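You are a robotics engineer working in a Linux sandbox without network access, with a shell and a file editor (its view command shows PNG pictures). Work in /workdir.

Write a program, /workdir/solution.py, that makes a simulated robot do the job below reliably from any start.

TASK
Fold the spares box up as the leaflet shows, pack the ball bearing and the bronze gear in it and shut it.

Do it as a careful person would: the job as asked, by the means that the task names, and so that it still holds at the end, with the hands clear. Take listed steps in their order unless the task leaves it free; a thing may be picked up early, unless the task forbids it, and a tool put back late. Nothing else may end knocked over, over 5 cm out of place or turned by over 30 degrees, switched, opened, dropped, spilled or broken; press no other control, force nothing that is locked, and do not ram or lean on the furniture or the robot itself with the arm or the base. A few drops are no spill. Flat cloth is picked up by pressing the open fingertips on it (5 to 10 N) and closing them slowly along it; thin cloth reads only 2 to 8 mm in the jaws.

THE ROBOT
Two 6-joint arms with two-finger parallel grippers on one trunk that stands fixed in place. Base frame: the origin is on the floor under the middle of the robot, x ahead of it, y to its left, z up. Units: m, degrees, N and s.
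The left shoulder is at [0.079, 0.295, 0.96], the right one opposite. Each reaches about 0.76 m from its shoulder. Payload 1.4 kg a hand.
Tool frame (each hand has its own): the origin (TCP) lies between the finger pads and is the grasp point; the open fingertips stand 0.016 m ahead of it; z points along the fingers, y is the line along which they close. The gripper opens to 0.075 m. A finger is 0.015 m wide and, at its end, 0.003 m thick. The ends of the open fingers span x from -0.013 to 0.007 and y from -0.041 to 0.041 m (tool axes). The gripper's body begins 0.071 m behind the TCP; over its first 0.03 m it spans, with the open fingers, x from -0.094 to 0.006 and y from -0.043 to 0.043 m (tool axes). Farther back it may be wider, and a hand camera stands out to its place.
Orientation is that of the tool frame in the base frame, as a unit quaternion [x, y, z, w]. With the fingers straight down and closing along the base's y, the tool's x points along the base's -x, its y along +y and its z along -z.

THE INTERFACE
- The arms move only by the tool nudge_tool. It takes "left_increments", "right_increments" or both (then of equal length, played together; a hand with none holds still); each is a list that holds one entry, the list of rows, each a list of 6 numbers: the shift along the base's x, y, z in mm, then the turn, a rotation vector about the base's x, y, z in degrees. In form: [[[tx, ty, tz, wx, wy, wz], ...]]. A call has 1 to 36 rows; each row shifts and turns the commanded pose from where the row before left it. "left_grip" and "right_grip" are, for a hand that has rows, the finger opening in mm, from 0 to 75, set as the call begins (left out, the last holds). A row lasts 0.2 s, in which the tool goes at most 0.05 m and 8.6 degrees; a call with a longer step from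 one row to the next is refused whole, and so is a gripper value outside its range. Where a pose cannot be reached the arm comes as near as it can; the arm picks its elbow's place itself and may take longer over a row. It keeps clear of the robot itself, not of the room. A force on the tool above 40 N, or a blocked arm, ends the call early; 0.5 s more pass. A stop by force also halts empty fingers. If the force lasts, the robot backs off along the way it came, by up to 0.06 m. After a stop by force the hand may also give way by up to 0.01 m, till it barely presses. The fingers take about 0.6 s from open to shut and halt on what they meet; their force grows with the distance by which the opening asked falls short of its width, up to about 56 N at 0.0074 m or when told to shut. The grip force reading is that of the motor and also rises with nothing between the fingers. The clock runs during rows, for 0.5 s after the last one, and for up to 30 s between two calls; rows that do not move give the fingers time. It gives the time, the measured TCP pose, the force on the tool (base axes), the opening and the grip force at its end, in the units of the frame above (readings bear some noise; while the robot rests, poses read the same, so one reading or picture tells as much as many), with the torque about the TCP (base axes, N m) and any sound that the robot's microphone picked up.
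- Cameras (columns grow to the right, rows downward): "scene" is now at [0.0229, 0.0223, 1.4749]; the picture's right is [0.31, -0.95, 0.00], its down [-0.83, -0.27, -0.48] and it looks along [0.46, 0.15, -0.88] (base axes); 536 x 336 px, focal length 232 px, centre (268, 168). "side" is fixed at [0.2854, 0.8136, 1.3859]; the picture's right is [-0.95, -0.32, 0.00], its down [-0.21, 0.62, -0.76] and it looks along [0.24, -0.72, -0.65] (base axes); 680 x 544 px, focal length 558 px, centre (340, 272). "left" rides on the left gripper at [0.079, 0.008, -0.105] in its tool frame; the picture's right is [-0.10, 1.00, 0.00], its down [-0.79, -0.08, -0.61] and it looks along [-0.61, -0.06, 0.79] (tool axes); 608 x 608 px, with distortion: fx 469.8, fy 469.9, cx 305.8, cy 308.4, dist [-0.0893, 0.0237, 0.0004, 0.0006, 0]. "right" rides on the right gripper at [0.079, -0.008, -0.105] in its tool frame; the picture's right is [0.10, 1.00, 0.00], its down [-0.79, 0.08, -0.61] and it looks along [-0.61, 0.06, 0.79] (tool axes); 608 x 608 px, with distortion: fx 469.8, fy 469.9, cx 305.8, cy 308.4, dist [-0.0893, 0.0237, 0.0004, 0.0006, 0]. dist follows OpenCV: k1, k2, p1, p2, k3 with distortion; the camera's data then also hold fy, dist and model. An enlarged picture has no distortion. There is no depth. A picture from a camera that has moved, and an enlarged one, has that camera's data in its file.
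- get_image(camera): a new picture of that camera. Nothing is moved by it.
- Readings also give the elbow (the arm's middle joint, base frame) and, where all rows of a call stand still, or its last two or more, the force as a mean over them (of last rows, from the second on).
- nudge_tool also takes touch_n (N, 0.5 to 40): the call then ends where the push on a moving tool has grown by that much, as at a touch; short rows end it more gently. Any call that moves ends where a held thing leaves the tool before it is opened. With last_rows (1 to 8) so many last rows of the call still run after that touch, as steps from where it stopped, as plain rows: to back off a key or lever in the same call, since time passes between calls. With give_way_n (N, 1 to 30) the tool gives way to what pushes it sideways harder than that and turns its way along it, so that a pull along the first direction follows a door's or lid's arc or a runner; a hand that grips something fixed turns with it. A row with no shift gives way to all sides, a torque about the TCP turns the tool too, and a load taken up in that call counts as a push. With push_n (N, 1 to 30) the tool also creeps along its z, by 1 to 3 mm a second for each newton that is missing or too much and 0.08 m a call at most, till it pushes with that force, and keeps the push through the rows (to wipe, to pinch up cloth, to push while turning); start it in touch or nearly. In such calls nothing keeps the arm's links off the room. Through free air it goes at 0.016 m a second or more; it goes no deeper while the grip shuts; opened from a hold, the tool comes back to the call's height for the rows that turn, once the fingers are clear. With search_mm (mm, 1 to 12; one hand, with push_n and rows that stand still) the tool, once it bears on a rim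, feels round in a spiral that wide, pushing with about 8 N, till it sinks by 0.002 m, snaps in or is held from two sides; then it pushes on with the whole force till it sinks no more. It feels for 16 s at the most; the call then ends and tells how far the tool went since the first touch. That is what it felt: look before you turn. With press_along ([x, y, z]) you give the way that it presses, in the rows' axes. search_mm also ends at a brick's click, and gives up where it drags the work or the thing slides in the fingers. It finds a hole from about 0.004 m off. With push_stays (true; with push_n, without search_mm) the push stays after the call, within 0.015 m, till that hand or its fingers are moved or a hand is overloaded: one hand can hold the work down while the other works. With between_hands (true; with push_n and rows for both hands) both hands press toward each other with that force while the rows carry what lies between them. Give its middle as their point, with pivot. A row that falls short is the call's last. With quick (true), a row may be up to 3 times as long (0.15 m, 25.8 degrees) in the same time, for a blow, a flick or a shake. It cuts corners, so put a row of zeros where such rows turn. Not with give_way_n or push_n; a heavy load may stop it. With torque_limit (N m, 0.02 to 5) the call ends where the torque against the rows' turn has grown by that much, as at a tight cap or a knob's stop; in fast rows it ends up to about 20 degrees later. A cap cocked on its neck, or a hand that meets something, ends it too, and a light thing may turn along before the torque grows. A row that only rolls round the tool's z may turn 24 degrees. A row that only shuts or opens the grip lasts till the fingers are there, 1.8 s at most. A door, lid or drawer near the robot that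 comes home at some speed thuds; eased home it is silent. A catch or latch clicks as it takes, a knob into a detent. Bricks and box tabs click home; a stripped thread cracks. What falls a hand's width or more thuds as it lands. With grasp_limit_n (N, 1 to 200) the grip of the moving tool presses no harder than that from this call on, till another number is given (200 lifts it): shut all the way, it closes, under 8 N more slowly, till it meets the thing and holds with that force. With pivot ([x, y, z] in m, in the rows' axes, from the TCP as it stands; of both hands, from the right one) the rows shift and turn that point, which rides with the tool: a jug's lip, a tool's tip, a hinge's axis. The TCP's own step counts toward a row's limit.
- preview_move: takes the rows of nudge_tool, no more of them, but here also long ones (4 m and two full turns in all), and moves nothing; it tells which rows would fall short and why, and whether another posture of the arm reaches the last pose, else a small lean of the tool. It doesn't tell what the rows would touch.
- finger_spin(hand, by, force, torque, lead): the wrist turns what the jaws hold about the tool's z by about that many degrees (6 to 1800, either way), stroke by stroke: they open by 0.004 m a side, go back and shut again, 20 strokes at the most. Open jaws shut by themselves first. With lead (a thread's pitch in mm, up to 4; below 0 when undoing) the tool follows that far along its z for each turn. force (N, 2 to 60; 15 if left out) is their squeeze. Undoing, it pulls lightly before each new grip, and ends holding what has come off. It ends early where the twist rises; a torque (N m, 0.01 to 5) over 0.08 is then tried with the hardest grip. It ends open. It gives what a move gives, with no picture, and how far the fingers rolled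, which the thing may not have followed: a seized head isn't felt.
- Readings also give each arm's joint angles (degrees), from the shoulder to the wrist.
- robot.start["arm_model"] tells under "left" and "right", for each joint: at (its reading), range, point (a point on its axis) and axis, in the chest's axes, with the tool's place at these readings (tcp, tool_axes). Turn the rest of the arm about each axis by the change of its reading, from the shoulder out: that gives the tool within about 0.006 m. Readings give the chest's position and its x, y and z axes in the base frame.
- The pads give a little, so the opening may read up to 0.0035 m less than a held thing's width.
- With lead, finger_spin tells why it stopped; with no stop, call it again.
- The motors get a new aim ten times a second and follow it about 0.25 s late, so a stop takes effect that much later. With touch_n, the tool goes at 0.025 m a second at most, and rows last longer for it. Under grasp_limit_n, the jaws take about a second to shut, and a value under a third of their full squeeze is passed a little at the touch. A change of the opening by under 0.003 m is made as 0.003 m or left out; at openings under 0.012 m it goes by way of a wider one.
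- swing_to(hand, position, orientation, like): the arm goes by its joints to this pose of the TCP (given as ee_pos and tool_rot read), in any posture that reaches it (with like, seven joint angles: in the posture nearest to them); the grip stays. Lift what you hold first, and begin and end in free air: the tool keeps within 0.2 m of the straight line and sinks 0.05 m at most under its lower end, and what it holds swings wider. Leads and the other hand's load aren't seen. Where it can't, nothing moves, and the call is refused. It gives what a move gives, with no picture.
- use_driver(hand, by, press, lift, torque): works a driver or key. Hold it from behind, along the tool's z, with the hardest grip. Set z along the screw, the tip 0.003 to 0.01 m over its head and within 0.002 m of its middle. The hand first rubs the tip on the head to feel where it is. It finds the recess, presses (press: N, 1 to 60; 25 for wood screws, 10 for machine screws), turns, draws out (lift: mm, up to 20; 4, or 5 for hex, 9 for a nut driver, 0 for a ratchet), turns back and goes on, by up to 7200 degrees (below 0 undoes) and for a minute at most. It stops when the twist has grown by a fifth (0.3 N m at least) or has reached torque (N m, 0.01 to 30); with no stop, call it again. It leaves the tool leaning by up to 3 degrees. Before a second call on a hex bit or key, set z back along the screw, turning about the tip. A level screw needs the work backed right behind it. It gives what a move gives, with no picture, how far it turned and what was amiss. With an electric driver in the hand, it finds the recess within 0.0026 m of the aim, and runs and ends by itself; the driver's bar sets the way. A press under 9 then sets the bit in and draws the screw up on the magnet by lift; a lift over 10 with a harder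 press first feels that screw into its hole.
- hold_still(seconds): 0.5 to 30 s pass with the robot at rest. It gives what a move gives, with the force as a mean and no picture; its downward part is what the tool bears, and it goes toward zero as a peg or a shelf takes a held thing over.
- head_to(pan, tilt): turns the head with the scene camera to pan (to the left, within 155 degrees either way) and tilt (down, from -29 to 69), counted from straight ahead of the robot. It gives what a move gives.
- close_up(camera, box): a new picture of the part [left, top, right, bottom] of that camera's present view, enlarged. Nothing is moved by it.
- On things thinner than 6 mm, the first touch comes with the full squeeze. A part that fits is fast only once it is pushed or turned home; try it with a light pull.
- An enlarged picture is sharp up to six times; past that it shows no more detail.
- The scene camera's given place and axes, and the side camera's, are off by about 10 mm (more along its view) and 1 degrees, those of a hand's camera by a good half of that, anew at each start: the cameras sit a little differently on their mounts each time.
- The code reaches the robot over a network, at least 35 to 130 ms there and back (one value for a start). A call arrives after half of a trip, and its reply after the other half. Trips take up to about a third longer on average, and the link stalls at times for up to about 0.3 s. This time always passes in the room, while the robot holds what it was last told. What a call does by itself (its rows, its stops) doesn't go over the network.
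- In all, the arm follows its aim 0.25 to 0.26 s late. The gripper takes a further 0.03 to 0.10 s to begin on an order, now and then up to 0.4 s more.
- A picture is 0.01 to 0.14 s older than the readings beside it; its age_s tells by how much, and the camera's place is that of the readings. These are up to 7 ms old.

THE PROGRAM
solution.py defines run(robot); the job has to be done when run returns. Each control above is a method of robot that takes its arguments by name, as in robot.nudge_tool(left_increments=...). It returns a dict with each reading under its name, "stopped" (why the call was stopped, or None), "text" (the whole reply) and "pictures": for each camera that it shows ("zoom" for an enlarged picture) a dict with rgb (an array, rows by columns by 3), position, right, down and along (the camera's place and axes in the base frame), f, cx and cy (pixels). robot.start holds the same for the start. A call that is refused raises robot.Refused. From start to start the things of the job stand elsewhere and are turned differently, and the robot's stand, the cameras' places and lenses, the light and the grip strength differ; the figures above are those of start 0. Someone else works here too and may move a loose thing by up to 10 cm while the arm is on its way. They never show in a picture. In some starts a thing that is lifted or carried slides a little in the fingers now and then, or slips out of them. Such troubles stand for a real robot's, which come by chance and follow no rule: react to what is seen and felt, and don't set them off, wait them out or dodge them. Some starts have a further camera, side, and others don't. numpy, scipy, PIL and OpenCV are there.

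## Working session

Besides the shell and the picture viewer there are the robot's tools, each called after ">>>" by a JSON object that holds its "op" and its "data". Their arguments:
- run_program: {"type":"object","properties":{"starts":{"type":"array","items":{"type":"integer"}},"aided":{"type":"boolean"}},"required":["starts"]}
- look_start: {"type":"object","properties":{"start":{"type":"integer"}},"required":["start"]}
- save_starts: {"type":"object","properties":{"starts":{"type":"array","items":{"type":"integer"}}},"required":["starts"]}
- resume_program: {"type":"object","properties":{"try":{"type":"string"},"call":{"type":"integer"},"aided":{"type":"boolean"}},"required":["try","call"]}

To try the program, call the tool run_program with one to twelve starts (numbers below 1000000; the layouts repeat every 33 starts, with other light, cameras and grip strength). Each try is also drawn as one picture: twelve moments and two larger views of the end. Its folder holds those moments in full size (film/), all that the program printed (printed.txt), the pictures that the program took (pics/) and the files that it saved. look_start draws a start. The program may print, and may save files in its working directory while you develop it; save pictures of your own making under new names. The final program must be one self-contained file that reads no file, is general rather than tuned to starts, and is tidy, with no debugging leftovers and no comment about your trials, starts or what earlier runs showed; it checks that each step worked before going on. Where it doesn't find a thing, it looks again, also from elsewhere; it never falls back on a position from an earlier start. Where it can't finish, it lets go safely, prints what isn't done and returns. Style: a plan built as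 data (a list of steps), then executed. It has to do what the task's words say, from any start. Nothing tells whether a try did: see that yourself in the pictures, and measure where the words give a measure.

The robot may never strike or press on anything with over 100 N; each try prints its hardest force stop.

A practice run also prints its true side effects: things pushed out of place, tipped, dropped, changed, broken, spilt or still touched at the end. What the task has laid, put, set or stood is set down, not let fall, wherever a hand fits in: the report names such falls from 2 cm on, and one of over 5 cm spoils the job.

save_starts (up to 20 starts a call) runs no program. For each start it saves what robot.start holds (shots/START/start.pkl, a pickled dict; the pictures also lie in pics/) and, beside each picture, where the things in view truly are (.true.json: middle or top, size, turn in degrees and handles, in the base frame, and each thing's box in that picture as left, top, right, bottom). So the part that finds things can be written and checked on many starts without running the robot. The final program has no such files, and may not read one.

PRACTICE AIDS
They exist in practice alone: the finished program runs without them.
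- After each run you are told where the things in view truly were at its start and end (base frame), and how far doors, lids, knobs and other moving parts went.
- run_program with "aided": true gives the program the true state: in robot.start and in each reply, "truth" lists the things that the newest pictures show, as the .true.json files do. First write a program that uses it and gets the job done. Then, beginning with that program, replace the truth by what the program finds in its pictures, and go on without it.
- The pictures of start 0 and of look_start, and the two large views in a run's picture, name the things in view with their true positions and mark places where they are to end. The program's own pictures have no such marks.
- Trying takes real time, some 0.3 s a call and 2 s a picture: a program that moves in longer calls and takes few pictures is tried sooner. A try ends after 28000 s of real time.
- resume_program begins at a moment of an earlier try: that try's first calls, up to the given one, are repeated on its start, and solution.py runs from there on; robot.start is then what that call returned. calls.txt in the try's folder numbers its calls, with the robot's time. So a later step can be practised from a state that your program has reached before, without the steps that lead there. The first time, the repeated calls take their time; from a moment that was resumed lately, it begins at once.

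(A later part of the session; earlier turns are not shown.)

```bash
cd /workdir; cat env.sh; wc -l dev/*.py; cat dev/g_ops.py
```

```text
LIB="dev/a_head.py dev/b_arm.py dev/c_view.py dev/d_rig.py dev/e_box.py dev/e_see.py dev/f_plan.py dev/g_ops.py dev/h_job.py"
    90 dev/a_head.py
   223 dev/b_arm.py
    71 dev/base.py
   126 dev/c_view.py
     1 dev/cfg.py
   212 dev/d_rig.py
   124 dev/driver.py
    17 dev/e1.py
    11 dev/e2.py
    16 dev/e3.py
    19 dev/e4.py
    12 dev/e5.py
    15 dev/e6.py
    22 dev/e7.py
   124 dev/e_box.py
   196 dev/e_see.py
    16 dev/f1.py
    17 dev/f2.py
    27 dev/f3.py
    20 dev/f4.py
    24 dev/f5.py
    40 dev/f6.py
    14 dev/f7.py
    28 dev/f8.py
   129 dev/f_plan.py
    27 dev/g1.py
    12 dev/g2.py
    25 dev/g3.py
    26 dev/g4.py
    13 dev/g5.py
   732 dev/g_ops.py
    62 dev/h1.py
    47 dev/h10.py
    30 dev/h11.py
    23 dev/h12.py
    31 dev/h13.py
    23 dev/h14.py
    55 dev/h2.py
     8 dev/h3.py
    54 dev/h4.py
    72 dev/h5.py
    67 dev/h6.py
    76 dev/h7.py
    13 dev/h8.py
    32 dev/h9.py
   386 dev/h_job.py
    25 dev/k1.py
    28 dev/p1.py
    57 dev/vis0.py
   102 dev/x_dbg.py
  3620 total
# ---------------------------------------------------------------- paths on the card

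SPRING = 0.54                          # share of its deepest fold that a crease keeps
LOW_FOLD = 62                          # a panel that seems to be folded by less may in truth lie much lower
MOMENT = 1.4                           # N mm that a crease resists with, per mm of its length
DRAG = 11                              # N with which the card is pressed to slide it
# Stages of raising the front wall: angles of the wall, its top and the inner wall; how far the finger reaches past the
# edge; the jaws' opening; the hand's outward lean; the force inward and downward.
RAISING = (((9, 10, 9), 9, 0, 22, (2.8, -1)), ((21, 11, 10), 12, 0, 20, (2.8, -0.5)), ((36, 12, 11), 15, 0, 17, (2.3, 0)),
           ((54, 12, 11), 19, 20, 15, (2.2, 0)), ((74, 10, 10), 23, 42, 17, (1.8, 0.3)), ((90, 12, 11), 24, 42, 19, (2.2, 1.3)))
# Stages of turning the inner wall down: the outer fingertip, out from the front wall and up; the jaws' opening, lean and
# force. The jaws shut only when they are down near the tabs.
TURNING = ((30, 44, 48, 22, (2, 2.5)), (25, 35, 48, 22, (2, 3.5)), (8, 34, 42, 19, (3, 5)), (1.5, 32, 36, 12, (2, 7)),
           (0, 28, 32, 7, (1, 8)), (0, 22, 28, 4, (0.5, 8)), (0, 16, 26, 3, (0, 8)), (0, 11, 26, 2, (0, 7)),
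           (0, 11, 19, 2, (0, 2)), (0, 11, 7.8, 2, (0, 2)))
# Stages of the lid's way: the back wall's angle, the lid's, and how far from the lid's crease the finger pushes.
SHUTTING = ((48, 4, 100), (62, 8, 70), (77, 10, 48), (90, 12, 38), (90, 30, 44), (90, 48, 58), (90, 58, 74), (90, 64, 88))
WALL_HEIGHT = 49.5
TUCK_GAP = 41                          # opening of the jaws that straddle the crease of the lid's flap
PAD = vec(-3, 0, -9)                   # where the pads hold a thing, from the middle of the fingertips
LEG_PARTS = 7                          # places at which each straight leg of a carried thing's way is checked
SIDES = ["right side", "left side"]
WINGS = ["right lid wing", "left lid wing"]
FRONT_EARS = ["left front ear", "right front ear"]
BACK_EARS = ["left back ear", "right back ear"]

# How a job is to be done: its rating, the working hand, that hand's path and the path's number, the other hand's path.
Choice = namedtuple("Choice", "score side path number second", defaults=(-9, None, None, None, None))


def other(side):
    return HANDS[1 - HANDS.index(side)]


def best_of(choices, enough=np.inf):
    best = Choice()
    for choice in choices:
        best = max(best, choice, key=lambda choice: choice.score)
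        if best.score >= enough:
            break
    return best


def leaning(R):
    return np.degrees(np.arccos(np.clip(-R[..., 2, 2], -1, 1)))


def grid(*ranges):
    return [a.ravel().astype(float) for a in np.meshgrid(*ranges)]


def stacked(ways):
    """Waypoints, each given for many paths, as arrays over the paths and their waypoints."""
    count = max(len(way[0]) for way in ways)
    return [np.stack([np.broadcast_to((*way, NO_LOAD)[k], (count, *shape)) for way in ways], 1)
            for k, shape in enumerate([(3,), (3, 3), (6,)])]


def backed(way, by=70, rise=1.0):
    """A waypoint in free air, back along the fingers and upward."""
    p, R = way[:2]
    return p + by * unit(rise * EZ - R[..., 2]), R


def crease_moment(name):
    _, low, high = extent(name)
    return MOMENT * (high - low)


def bending(name, rest, angle):
    """The moment that it takes to fold a crease from its angle of rest on to this one."""
    return crease_moment(name) * np.clip((angle - rest) / (rest / SPRING - rest + 8) - rest / 250, 0, 1)


def lowest_corner(R):
    """The lower corner of a fingertip, from its middle."""
    return R[..., 0] * np.where(R[..., 2, :1] > 0, FIN_EDGE[0], FIN_FRONT)


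def spanning(box, name, s, level, angle, force=0, rise=0, shift=0):
    """Waypoints of jaws that span a panel from its crease to its edge, one finger on the card and one beside it,
    and turn with it."""
    origin, axes = box.crease(name)
    turn = rot(-angle * axes[:, 1])
    R = turn @ rot(np.degrees(2.7 / span(name)) * axes[:, 1]) @ level
    middle = vecs(span(name) / 2, s, 0.1) @ axes.T - lowest_corner(level)[..., 2:] * EZ
    p = origin + middle @ turn.T + rise * EZ + shift * axes[:, 0]
    if not angle:
        return p, R, push(-force * EZ, lowest_corner(R))
    bending = np.r_[0, 0, 0, -min(angle / 13, 1) * crease_moment(name) * axes[:, 1]]
    return p, R, push(-force * EZ - axes[:, 0], (vecs(0, s, 0) @ axes.T - middle @ turn.T + lowest_corner(R)) * [1, 1, 0] - (p * EZ)) + bending


def clamping(box, name, r, s, slant, flip):
    """Jaws round a panel, their tips r from its crease and s along it; slant turns the fingers in its plane."""
    origin, axes = box.panel(name)
    R = hand_axes(-vecs(cosd(slant), sind(slant), 0), vecs(-flip * sind(slant), flip * cosd(slant), 0))
    return origin + vecs(r, s, 0) @ axes.T, axes @ R


def pushing(box, name, about, overlap, s, R, moment=0, thrust=0, gap=0):
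    """Waypoints at which the (inner) finger reaches so far past a panel's edge and pushes it from outside to fold the
    crease named by about, with a thrust toward that crease; and by what angle the finger overhangs the edge."""
    origin, axes = box.panel(name)
    hinge, ground = box.crease(about)
    edge = origin + vecs(span(name), s, -CARD / 2) @ axes.T
    rise = np.degrees(np.arctan2(-axes[2, 0], -axes[2, 2])) + 180
    upright = axes @ rot(-max(90 - rise, 0) * EY if rise < 300 else (rise - 450) * EY)
    points = finger_points(0, 1)
    if gap:
        points[:, 1] = np.minimum(points[:, 1], 0) - gap / 2
    mirror = vecs(1, np.sign(R[..., 1] @ cross(axes[:, 1], EZ) + 1e-9), 1)
    points = points * mirror[:, None] @ inverse(R) @ upright
    tip = points[:, finger_points(0, 1)[:, 2] == 0, 0].min(1)

    def leads(overlap):
        return points[..., 2] - 3 * np.maximum(points[..., 0] - tip[:, None] - overlap, 0)

    lead = leads(overlap).max(1)
    weight = np.exp(leads(overlap) - lead[:, None])
    contact = (points * weight[..., None]).sum(1) / weight.sum(1)[:, None]
    p = edge - vecs(overlap + tip, contact[:, 1], lead) @ upright.T
    contact = contact @ upright.T
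    lever = p + contact - hinge
    lever -= ground[:, 1] * (lever @ ground[:, 1])[:, None]
    force = moment * cross(lever, ground[:, 1]) / dot(lever, lever)[:, None] - thrust * unit(lever)
    return (p, R, push(force, contact)), np.degrees(np.arctan2(leads(overlap + 6).max(1) - leads(overlap - 3).max(1), 9))


def touching(box, name, r, s, R):
    """Where shut fingers touch a panel's outer face with their tips r from its crease: the fingertips' place, the point
    of touch from there, and how far that is from the crease."""
    origin, axes = box.panel(name)
    skin = FINGER_SKIN @ (inverse(R) @ axes).astype(np.float32)
    lead = skin[..., 2] - 2 * np.maximum(skin[..., 0] + r - span(name), 0)
    weight = np.exp(lead - lead.max(1, keepdims=True))
    contact = (weight[:, None] @ skin)[:, 0] / weight.sum(1)[:, None]
    return origin + vecs(r, s - contact[:, 1], -CARD / 2 - lead.max(1)) @ axes.T, contact @ axes.T, r + contact[:, 0]


def passing(obstacles, feet, width):
    """How far a thing whose foot goes along these places keeps from what is not below it, once it has been lifted."""
    way = np.concatenate([np.linspace(a, b, 24) for a, b in zip(feet[1:], feet[2:])])[:, None]
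    return np.where(obstacles[:, 2] > way[..., 2] - 4, norm((obstacles - way)[..., :2]), 99).min() - width / 2


class Hands:
    """What the hands can do with the box and the loose things. Each job has a method that plans it and one that does it."""

    def __init__(self, rig):
        self.rig, self.box, self.table, self.things, self.shunned = rig, None, None, {}, []

    def obstacles(self, box, touched):
        """Points of the raised panels and the loose things: those to keep clear of, and those that may be touched."""
        return [np.concatenate([box.raised_points([name for name in PANELS if (name in touched) == which])]
                               + [place + thing_points(name) for name, place in self.things.items() if (name in touched) == which])
                for which in (False, True)]

    def ways(self, side, ways, gaps, boxes, touched, merit=1, **options):
        """Rate paths of a hand; those that begin like one that has failed rate lower."""
        p, R, load = stacked(ways)
        failures = sum((norm(rotvec(R[:, 1] @ failed.T)) < 22) * (hand == side) for hand, failed in self.shunned)
        merit = np.minimum(merit, np.where(failures, 0.7 ** failures, np.inf))
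        return Ways(self.rig.arms[side], self, p, R, load, gaps, boxes, touched, merit, **options)

    def shun(self, choice):
        if choice.side:
            self.shunned.append((choice.side, choice.path[1][1]))

    def withdraw(self):
        """Let go and take both hands up and away, wherever they are."""
        for side, arm in sorted(self.rig.arms.items(), key=lambda item: -item[1].pose()[0][2]):
            p, R = arm.pose()
            arm.trim = np.zeros(6)
            for ways in ([(p, R)], [(p + max(75 - p[2], 15) * EZ, R)]):
                try:
                    self.rig.go(side, *ways, speed=80, grip=min(arm.gap + 14, 75) if arm.gap > 1 else None)
                except Failed:
                    pass
            self.park(side)

    def park(self, *sides, poses=PARKED):
        self.rig.travel({side: self.rig.arms[side].solve(*poses[side]) for side in sides or HANDS})
        for side in sides or HANDS:
            if not self.rig.arms[side].exact:
                self.rig.renew(side)

    def enter(self, side, way, gap):
        self.rig.travel({side: self.rig.arms[side].solve(*way[:2])}, {side: gap})

    def alone(self, works):
        """The better hand for a job."""
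        return best_of(Choice(ways.score[0], ways.side, ways.path(0), ways.index[0]) for ways in map(works, HANDS) if len(ways.score))

    def pair(self, holds, works):
        """The same, with the other hand holding."""
        best = Choice()
        for worker in sorted(map(works, HANDS), key=lambda ways: -ways.score[:40].sum()):
            if best.score < 0.9 and len(worker.score) and worker.score[0] > best.score:
                holder = holds(other(worker.side))
                score, i, k = best_pair(holder, worker) if len(holder.score) else (-9, 0, 0)
                if score > best.score:
                    best = Choice(score, worker.side, worker.path(k), worker.index[k], holder.path(i))
        return best

    # ---- holding the card down

    def holds(self, side, spots, boxes, force=15, height=CARD, touched=(), lean=0):
        """Ways to press shut fingers on one of these spots of the base, best with this lean toward the lid."""
        R = np.tile(HOLDS, (len(spots), 1, 1))
        corner = lowest(R)
        p = np.repeat([self.box.at("base", x, y, height) for x, y in spots], len(HOLDS), 0) - corner
        way = p, R, push(-force * EZ, corner)
        return self.ways(side, [backed(way)] + [way] * len(boxes) + [backed(way)], 0, boxes[:1] + boxes + boxes[-1:], touched,
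                         merit=1.2 - leaning(rot(lean * rot_z(self.box.yaw)[:, 0]) @ R) / 80)

    def press(self, side, path):
        p, R, load = path[1]
        self.enter(side, path[0], 0)
        self.rig.go(side, (p + 5 * EZ, R), within=2)
        self.rig.go(side, (p, R), (p, R, load), speed=14)

    def lift(self, side, path):
        p, R = self.rig.arms[side].pose()
        self.rig.go(side, (p, path[-1][1]), (p + 8 * EZ, path[-1][1]), path[-1])
        self.park(side)

    # ---- sliding the box

    def drags(self, side, boxes):
        """Ways to press the open fingers on the card and slide it through these places."""
        spots = [(0, y, CARD) for y in (0, 190) if y == 0 or self.box.edge_height("lid") < 4]
        spot, heading, lean = grid(range(len(spots)), np.arange(0, 360, 15), np.arange(-30, 31, 10))
        level = rot_z(heading) @ rot(vecs(0, lean, 0)) @ down(0)
        places = np.array(spots)[spot.astype(int)] - lowest_corner(level)
        ways = [(box.centre + places @ rot_z(box.yaw).T, rot_z(box.yaw) @ level) for box in boxes]
        slide = 0.45 * unit(boxes[-1].centre - boxes[0].centre)
        pressed = [(p, R, push(DRAG * (slide * (k > 0) - EZ), lowest_corner(R))) for k, (p, R) in enumerate(ways)]
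        support = [(p[:, 0] - 38 * np.abs(R[:, 0, 1]) - self.table.front - 5) / 15 for p, R in ways]
        return self.ways(side, [backed(ways[0])] + pressed + [backed(ways[-1])], 75, boxes[:1] + boxes + boxes[-1:], (),
                         merit=np.min(support + [1.25 - np.abs(lean) / 80 - spot / 10], 0), keep=1)

    def carries(self, side, name, boxes):
        """Ways to grip a standing wall and slide the box by it through these places."""
        r, s, flip, slant = grid((span(name) * 0.45,), (0, 25, -25), (1, -1), np.arange(-32, 33, 8))
        ways = [clamping(box, name, r, s, slant, flip) for box in boxes]
        ways = [backed(ways[0]), ways[0]] + [(*way, push(-2 * EZ)) for way in ways[1:]] + [backed(ways[-1])]
        return self.ways(side, ways, [34] + [3] * len(boxes) + [26], boxes[:1] + boxes + boxes[-1:], carried(name),
                         merit=1.25 - np.abs(s) / 200 - np.abs(slant) / 120, keep=1)

    def latched(self):
        return self.box.angles["front wall"] > 80

    def standing(self):
        return [name for name in SIDES if self.box.angles[name] > 65]

    def plan_slide(self, goal):
        boxes = [self.box.toward(goal, share) for share in np.linspace(0, 1, 4)]
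        if self.standing():
            return best_of(self.alone(lambda side: self.carries(side, name, boxes)) for name in self.standing())
        return self.alone(lambda side: self.drags(side, boxes))

    def slide(self, choice):
        rig, side, path = self.rig, choice.side, choice.path
        if self.standing():
< truncated lines 319-529 >
...eir top."""
        s, hand, merit = self.front_hands()
        origin, axes = self.box.crease("front wall")
        (raising, turning), gaps, boxes, ways = self.roll_stages(), self.roll_gaps(), [], []
        for angles, overlap, gap, lean, (inward, downward) in raising:
            boxes.append(self.front_box(*angles))
            way = pushing(boxes[-1], "inner wall", "front wall", overlap, s, hand(lean), gap=gap)[0]
            ways.append((*way[:2], push(-inward * axes[:, 0] - downward * EZ)))
        for out, high, gap, lean, (inward, downward) in turning:
            boxes.append(self.front_box(90, 65, np.interp(high, (28, 44), (110, 15))))
            middle = vecs(out + CARD / 2 - gap / 2 * cosd(lean), s, high - CARD / 2 + gap / 2 * sind(lean))
            ways.append((origin + middle @ axes.T, hand(lean), push(-inward * axes[:, 0] - downward * EZ)))
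        p, R = ways[0][:2]
        if raising:
            overlap = min(14, self.box.at("inner wall", 0, -170, 0)[2] - 2)
            p = pushing(self.box, "inner wall", "front wall", overlap, s, R, gap=gaps[0])[0][0]
        first = p + (7 * unit(axes[:, 0] + (gaps[0] > 0) * EZ) if raising else 16 * axes[:, 0]), R
        p, R = ways[-1][:2]
        corner = lowest(R)
        top = p - (p + corner)[:, 2:] * EZ + WALL_HEIGHT * EZ, R, push(-20 * EZ, corner)
        return self.ways(side, [backed(first), first] + ways + [top, backed(top, 40)], gaps[:1] * 2 + gaps + [0, 0],
                         [self.box] * 2 + boxes + boxes[-1:] * 2, carried("front wall") + FRONT_EARS, merit=merit)

    def plan_roll(self):
        spots = [(x, y) for x in (0, 30, -30) for y in (30, 50)]
        return self.pair(lambda side: self.holds(side, spots, [self.box], lean=20), self.front_rolls)

    def roll(self, choice):
        _, side, path, _, hold = choice
        rig, arm, (p, R, _), gaps = self.rig, self.rig.arms[side], path[1], self.roll_gaps()
        inward = -self.box.crease("front wall")[1][:, 0]
        self.press(other(side), hold)
        self.enter(side, path[0], gaps[0])
        rig.go(side, (p + 5 * EZ, R), within=2)
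        rig.go(side, path[1], within=1.5)
        rig.go(side, (p + 10 * inward, R, push(2 * inward)), speed=20)
        stages = list(zip(path[2:-2], gaps))
        for way, gap in stages[:-2]:
            with suppress(Slipped):
                if rig.insist(side, way, -EZ, grip=gap, most=3, speed=40) > 25:
                    raise Failed("the inner wall does not go down")
        for most in (5, 7):
            if arm.pose()[0][2] > way[0][2] + 2.5:
                with suppress(Slipped):
                    rig.follow(side, [way] * 2, most=most)
        arm.trim = np.zeros(6)
        for way, gap in stages[-2:] + stages[-1:]:
            with suppress(Slipped):
                rig.follow(side, [way], grip=gap, most=2, speed=30)
        (p, R), clamped, arm.trim = arm.pose(), 6 < arm.gap < 12, np.zeros(6)
        with suppress(Slipped):
            rig.go(side, (p - 3 * EZ, R, push(-22 * EZ * clamped)), (p - 3 * EZ, R), speed=20)
        with suppress(Slipped):
            rig.go(side, (p, R), grip=max(30, arm.gap + 14))
        top, R, load = path[-2]
        top = top + ((p - top) @ inward + 2.5) * inward
        rig.go(side, (top + 9 * EZ - 2.5 * inward, R), speed=90)
        if clamped:
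            rig.go(side, (top + 5 * EZ, R), grip=0, within=1.3)
            rig.go(side, (top, R), (top, R, load), speed=25, rest=2)
        self.lift(side, path)
        self.lift(other(side), hold)

    def plan_seat(self, x):
        return self.alone(lambda side: self.holds(side, [(x, -71.5)], [self.box], 20, WALL_HEIGHT, carried("front wall") + FRONT_EARS))

    def seat(self, choice):
        self.press(choice.side, choice.path)
        self.rig.wait(2)
        self.lift(choice.side, choice.path)

    # ---- the lid

    def lid_lifts(self, side, top):
        """Ways to raise the back wall by the lid's flap. The flap is bent back a little, which keeps the lid straight."""
        r, s, flip, slant = grid((17,), (0, 22, -22), (1, -1), np.arange(-32, 33, 8))
        flap, start = self.box.angles["lid flap"], self.box.angles["back wall"]
        walls = [*np.linspace(start, top, 5), 0.7 * top, 0.45 * top]
        bends = [0, 7, 14, 20, 24, 12, 0]
        boxes = [self.box.folded({"back wall": wall, "lid": self.box.angles["lid"] + bend / 5, "lid flap": flap - bend})
                 for wall, bend in zip(walls, bends)]
        ways = [(*clamping(box, "lid flap", r, s, slant, flip), push(min(bend / 10, 1.5) * box.panel("lid")[1][:, 2]))
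                for box, bend in zip(boxes, bends)]
        p, R, _ = ways[0]
        ways[0] = p + np.maximum(4 - (p + lowest(R, 34))[:, 2:], 0) * EZ, R
        return self.ways(side, [backed(ways[0])] + ways + [backed(ways[-1], 60, 0)], [34] + [3] * len(boxes) + [30],
                         boxes[:1] + boxes + boxes[-1:], ["lid flap"], merit=1.25 - np.abs(s) / 200 - np.abs(slant) / 120)

    def plan_lift(self):
        """The higher the lid can be taken, the better."""
        def lifted(top):
            choice = self.pair(lambda side: self.holds(side, spots, [self.box]), lambda side: self.lid_lifts(side, top))
            return choice._replace(score=min(choice.score, (top - 44) / 30))

        spots = [(x, y) for x in (0, 30, -30) for y in (-10, -30, -45)]
        return best_of(map(lifted, (74, 66)), 0.73)

    def lift_lid(self, choice):
        _, side, path, _, hold = choice
        rig = self.rig
        self.press(other(side), hold)
        self.enter(side, path[0], 34)
        rig.go(side, path[1], within=1.5)
        rig.grip(side, 0, grasp_limit_n=200)
        for way in path[2:-3]:
            rig.go(side, way, speed=70)
        rig.wait(12)
        rig.go(side, *path[-3:-1], speed=90)
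        rig.grip(side, 30)
        rig.go(side, path[-1])
        self.park(side)
        self.lift(other(side), hold)

    def lid_stages(self):
        """The stages of SHUTTING that are still ahead."""
        return [stage for stage in SHUTTING if stage[0] > min(self.box.angles["back wall"] + 8, 89)]

    def lid_sweeps(self, side):
        """Ways to push the back wall upright and the lid over with the shut fingers, and then to stand them behind the box."""
        s, twist, slant, apart, low, high = grid((0, 25, -25), np.arange(-180, 180, 15), (-24, -12, 0, 12, 24), (11, 22, 35), (34, 44), (56, 68, 80))
        wall, lid = self.box.angles["back wall"], self.box.angles["lid"]
        first = wall, lid, np.interp(wall + lid, (30, 70), (122, 60))
        stages = [(wall, max(lid, min(first[1] + 10, 64)), r) for wall, lid, r in self.lid_stages()]
        axes = self.box.crease("back wall")[1]
        hand = rot(vecs(slant, 0, 0)) @ rot_z(twist) @ down(0)
        ways, boxes, merit = [], [], [1.3 - np.abs(s) / 150 - np.abs(slant) / 120]
        for k, (wall, lid, r) in enumerate([first] + stages):
            boxes.append(self.box.folded({"back wall": wall, "lid": lid}))
            R = axes @ rot(vecs(0, 90 - np.clip(wall + lid - apart, low + max(45 - wall - lid, 0), high), 0)) @ hand
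            p, contact, reach = touching(boxes[-1], "lid", r, s, R)
            inward = boxes[-1].panel("lid")[1][:, 2]
            force = 230 / (reach + 45 * (lid < 20)) * (k > 0)
            ways.append((p - 12 * inward * (k == 0), R, push(force[:, None] * inward, contact)))
            merit.append((25 + 99 * (wall + lid < 60) + r - reach) / 15)
        post = touching(boxes[-1], "back wall", 0, s, R)[0]
        post -= (post[:, 2:] + lowest_corner(R)[:, 2:]) * EZ + axes[:, 0]
        ways += [(p - 12 * inward, R), (post + 14 * axes[:, 0] + 68 * EZ, R), (post + 9 * axes[:, 0] + 3 * EZ, R),
                 (post, R, push(-14 * EZ, lowest_corner(R)))]
        return self.ways(side, [backed(ways[0], 190 - first[2], 0)] + ways + [(post + 25 * axes[:, 0] + 70 * EZ, R)], 0,
                         boxes[:1] + boxes + boxes[-1:] * 5, carried("back wall") + BACK_EARS, merit=np.min(merit, 0))

    def tucks(self, side):
        """Ways to stand the open jaws against the front wall, and then to hold the lid down with the inner finger
        while the outer one pushes the flap in."""
        s, twist, slant, lean = grid((0, 18, -18), (80, 90, 100, -80, -90, -100), np.arange(-24, 25, 8), (12, 16, 20))
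        axes = self.box.crease("front wall")[1]
        R = axes @ rot(vecs(0, lean, 0)) @ rot(vecs(slant, 0, 0)) @ rot_z(twist) @ down(0)
        across = R[..., 1] * np.sign(R[..., 1] @ axes[:, 0])[:, None] * (TUCK_GAP + 1)
        inner = lowest_corner(R) - across / 2
        ways = [(self.box.at("base", 0, y, z) + np.outer(s, axes[:, 1]) - inner, R) for y, z in ((-90, 33), (-82, 33), (-112, 50), (-108, 138))]
        boxes = [self.box.folded({"back wall": 90.5, "lid": lid}) for lid in (45, 64, 64, 64)]
        rest = self.box.angles["lid flap"]
        for lid, flap, rise, downward, inward in ((64, 0, 20, 0, 0), (67, 0, 0, 1, 0), (67, 86, 0, 1, 2), (67, 108, 0, 1, 4.5),
                                                  (80, 107, 0, 3, 4.5), (80, 0, 3, 0, 0), (90, 0, 0, 6, 0)):
            boxes.append(self.box.folded({"back wall": 90.5, "lid": lid, "lid flap": max(flap, rest, 90 * (lid > 70))}))
            origin, frame = boxes[-1].panel("lid")
            r = span("lid") + 1.5 - across @ frame[:, 0] + (across @ frame[:, 2] - 1.5) * cosd(flap) / sind(flap) if flap else 128
            ways.append((origin + vecs(r, -s, -CARD / 2 - rise) @ frame.T - inner, R,
                         push(downward * frame[:, 2], inner) + push(-inward * frame[:, 0], inner + across)))
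        return self.ways(side, [backed(ways[0])] + ways + [backed(ways[-1])], TUCK_GAP, [self.box] + boxes + boxes[-1:],
                         carried("front wall") + FRONT_EARS + ["lid", "lid flap"],
                         merit=1.3 - np.abs(s) / 100 - np.abs(slant) / 80 - np.abs(cosd(twist)) - np.abs(lean - 16) / 80)

    def plan_shut(self):
        return self.pair(self.tucks, self.lid_sweeps)

    def shut(self, choice):
        _, side, path, _, tuck = choice
        rig, helper, arm = self.rig, other(side), self.rig.arms[other(side)]
        *sweep, off, above, behind, post, away = path
        over, landed, half, tucked, lowered, loosed, home, clear = tuck[5:]
        self.enter(helper, tuck[0], TUCK_GAP)
        rig.go(helper, tuck[1], within=2)
        rig.go(helper, tuck[2], speed=20)
        self.enter(side, sweep[0], 0)
        rig.go(side, sweep[1], within=2.5)
        for way in sweep[2:] + sweep[-1:]:
            rig.follow(side, [way], most=2, speed=60)
        rig.arms[side].trim /= 3
        rig.go(side, sweep[-1])
        rig.go(helper, *tuck[3:5], over, within=1.5)
        rig.follow(helper, [landed] * 2, most=2, speed=30)
        rig.arms[side].trim = np.zeros(6)
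        rig.go(side, off, above, behind, within=1.5)
        rig.go(side, (post[0] + 2 * EZ, post[1]), post, speed=15)
        rig.follow(helper, [half], most=4, speed=30)
        for most in (4, 6, 8):
            rig.follow(helper, [tucked] * 3 + [lowered] * 3, most=most, speed=30)
            if arm.pose()[0][2] < lowered[0][2] + 7:
                break
            arm.trim = np.zeros(6)
        else:
            raise Failed("the lid's flap does not go in")
        arm.trim = np.zeros(6)
        rig.follow(helper, [loosed] * 2, most=2, speed=30)
        rig.follow(helper, [home] * 2, most=3, speed=30)
        rig.go(side, post[:2], behind, away)
        self.park(side)
        rig.wait(25)
        arm.trim = np.zeros(6)
        rig.go(helper, home[:2], (home[0] + 8 * EZ, home[1]), clear, speed=60)
        self.park(helper)

    # ---- moving the loose things

    def takes(self, side, name, routes):
        """Ways to grip a thing from above, carry it level along one of these routes of its foot, and set it down."""
        width, routes = THINGS[name][0], np.array(routes)
        heading, lean, route, turn = grid(np.arange(-180, 180, 15), np.arange(-40, 41, 10), range(len(routes)), np.arange(-60, 61, 30))
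        first, last = rot_z(heading) @ rot(vecs(0, lean, 0)) @ down(0), routes.shape[1] - 1
        stops, ways = np.r_[0, np.linspace(1, last - 1, LEG_PARTS * (last - 2) + 1), last], []
        for stop, feet in zip(stops, interp1d(range(last + 1), routes.swapaxes(0, 1), axis=0)(stops)):
            R = rot_z(np.clip(1.8 * stop / last - 0.4, 0, 1) * turn) @ first
            ways.append((feet[route.astype(int)] - (R @ PAD) * [1, 1, 0] + (3.2 - lowest_corner(R)[:, 2:]) * EZ, R))
        others = {other: place for other, place in self.things.items() if other != name}
        obstacles = np.concatenate([self.box.raised_points(PANELS), [[0, 0, 0]]] + [place + thing_points(other) for other, place in others.items()])
        rooms = vec(*(min(passing(obstacles, feet[:4], width) / 12, passing(obstacles, feet, width) / 3) for feet in routes))
        ways = [(ways[0][0] + 60 * EZ, first)] + ways + [(ways[-1][0] + 60 * EZ, R)]
        return self.ways(side, ways, [75, 75] + [width] * (len(stops) - 2) + [width + 9] * 2, [self.box] * len(ways), [name], keep=1, spare=7,
                         merit=np.minimum(1.3 - np.abs(lean) / 70 - np.abs(turn) / 300 - route / 60, rooms[route.astype(int)]))

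    def plan_take(self, name, routes):
        return self.alone(lambda side: self.takes(side, name, routes)) if routes else Choice()

    def take(self, name, sees, choice):
        """Move a thing. sees gives its place from a picture and a rectangle to search."""
        rig, side, arm = self.rig, choice.side, self.rig.arms[choice.side]
        hover, (p, R, _), raised, *carry, (end, level, _), away = choice.path
        width, place, weight = THINGS[name][0], self.things[name], push(3 * EZ)
        self.enter(side, hover, 75)
        rig.settle(side, within=2.5)
        found = sees(rig.hand_view(side), place - 45, place + 45)
        if found is None or norm(found - place) > 22:
            raise Failed(f"the {name} is not where it was")
        p = p + found - place
        rig.go(side, (p + 24 * EZ, R), within=2)
        rig.go(side, (p, R), within=1.5)
        rig.grip(side, 0, rows=6, grasp_limit_n=200)
        if abs(arm.gap - width) > 8:
            raise Failed(f"the jaws have missed the {name}")
        try:
            rig.go(side, (raised[0] + found - place, raised[1], weight), within=3)
            for way in carry[LEG_PARTS - 1::LEG_PARTS]:
                rig.go(side, (*way[:2], weight), speed=110)
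            rig.settle(side, within=2)
            rig.go(side, (end + 8 * EZ, level, weight), within=2)
        except Slipped:
            raise
        except Failed:
            (*end, _), level = arm.pose()
            end = vec(*end, p[2])
        rig.go(side, (end, level, weight), (end, level, push(-3 * EZ)), speed=20)
        rig.grip(side, width + 9)
        rig.go(side, (end + 20 * EZ, level), (end + away[0] - choice.path[-2][0], level))
        self.park(side)
```

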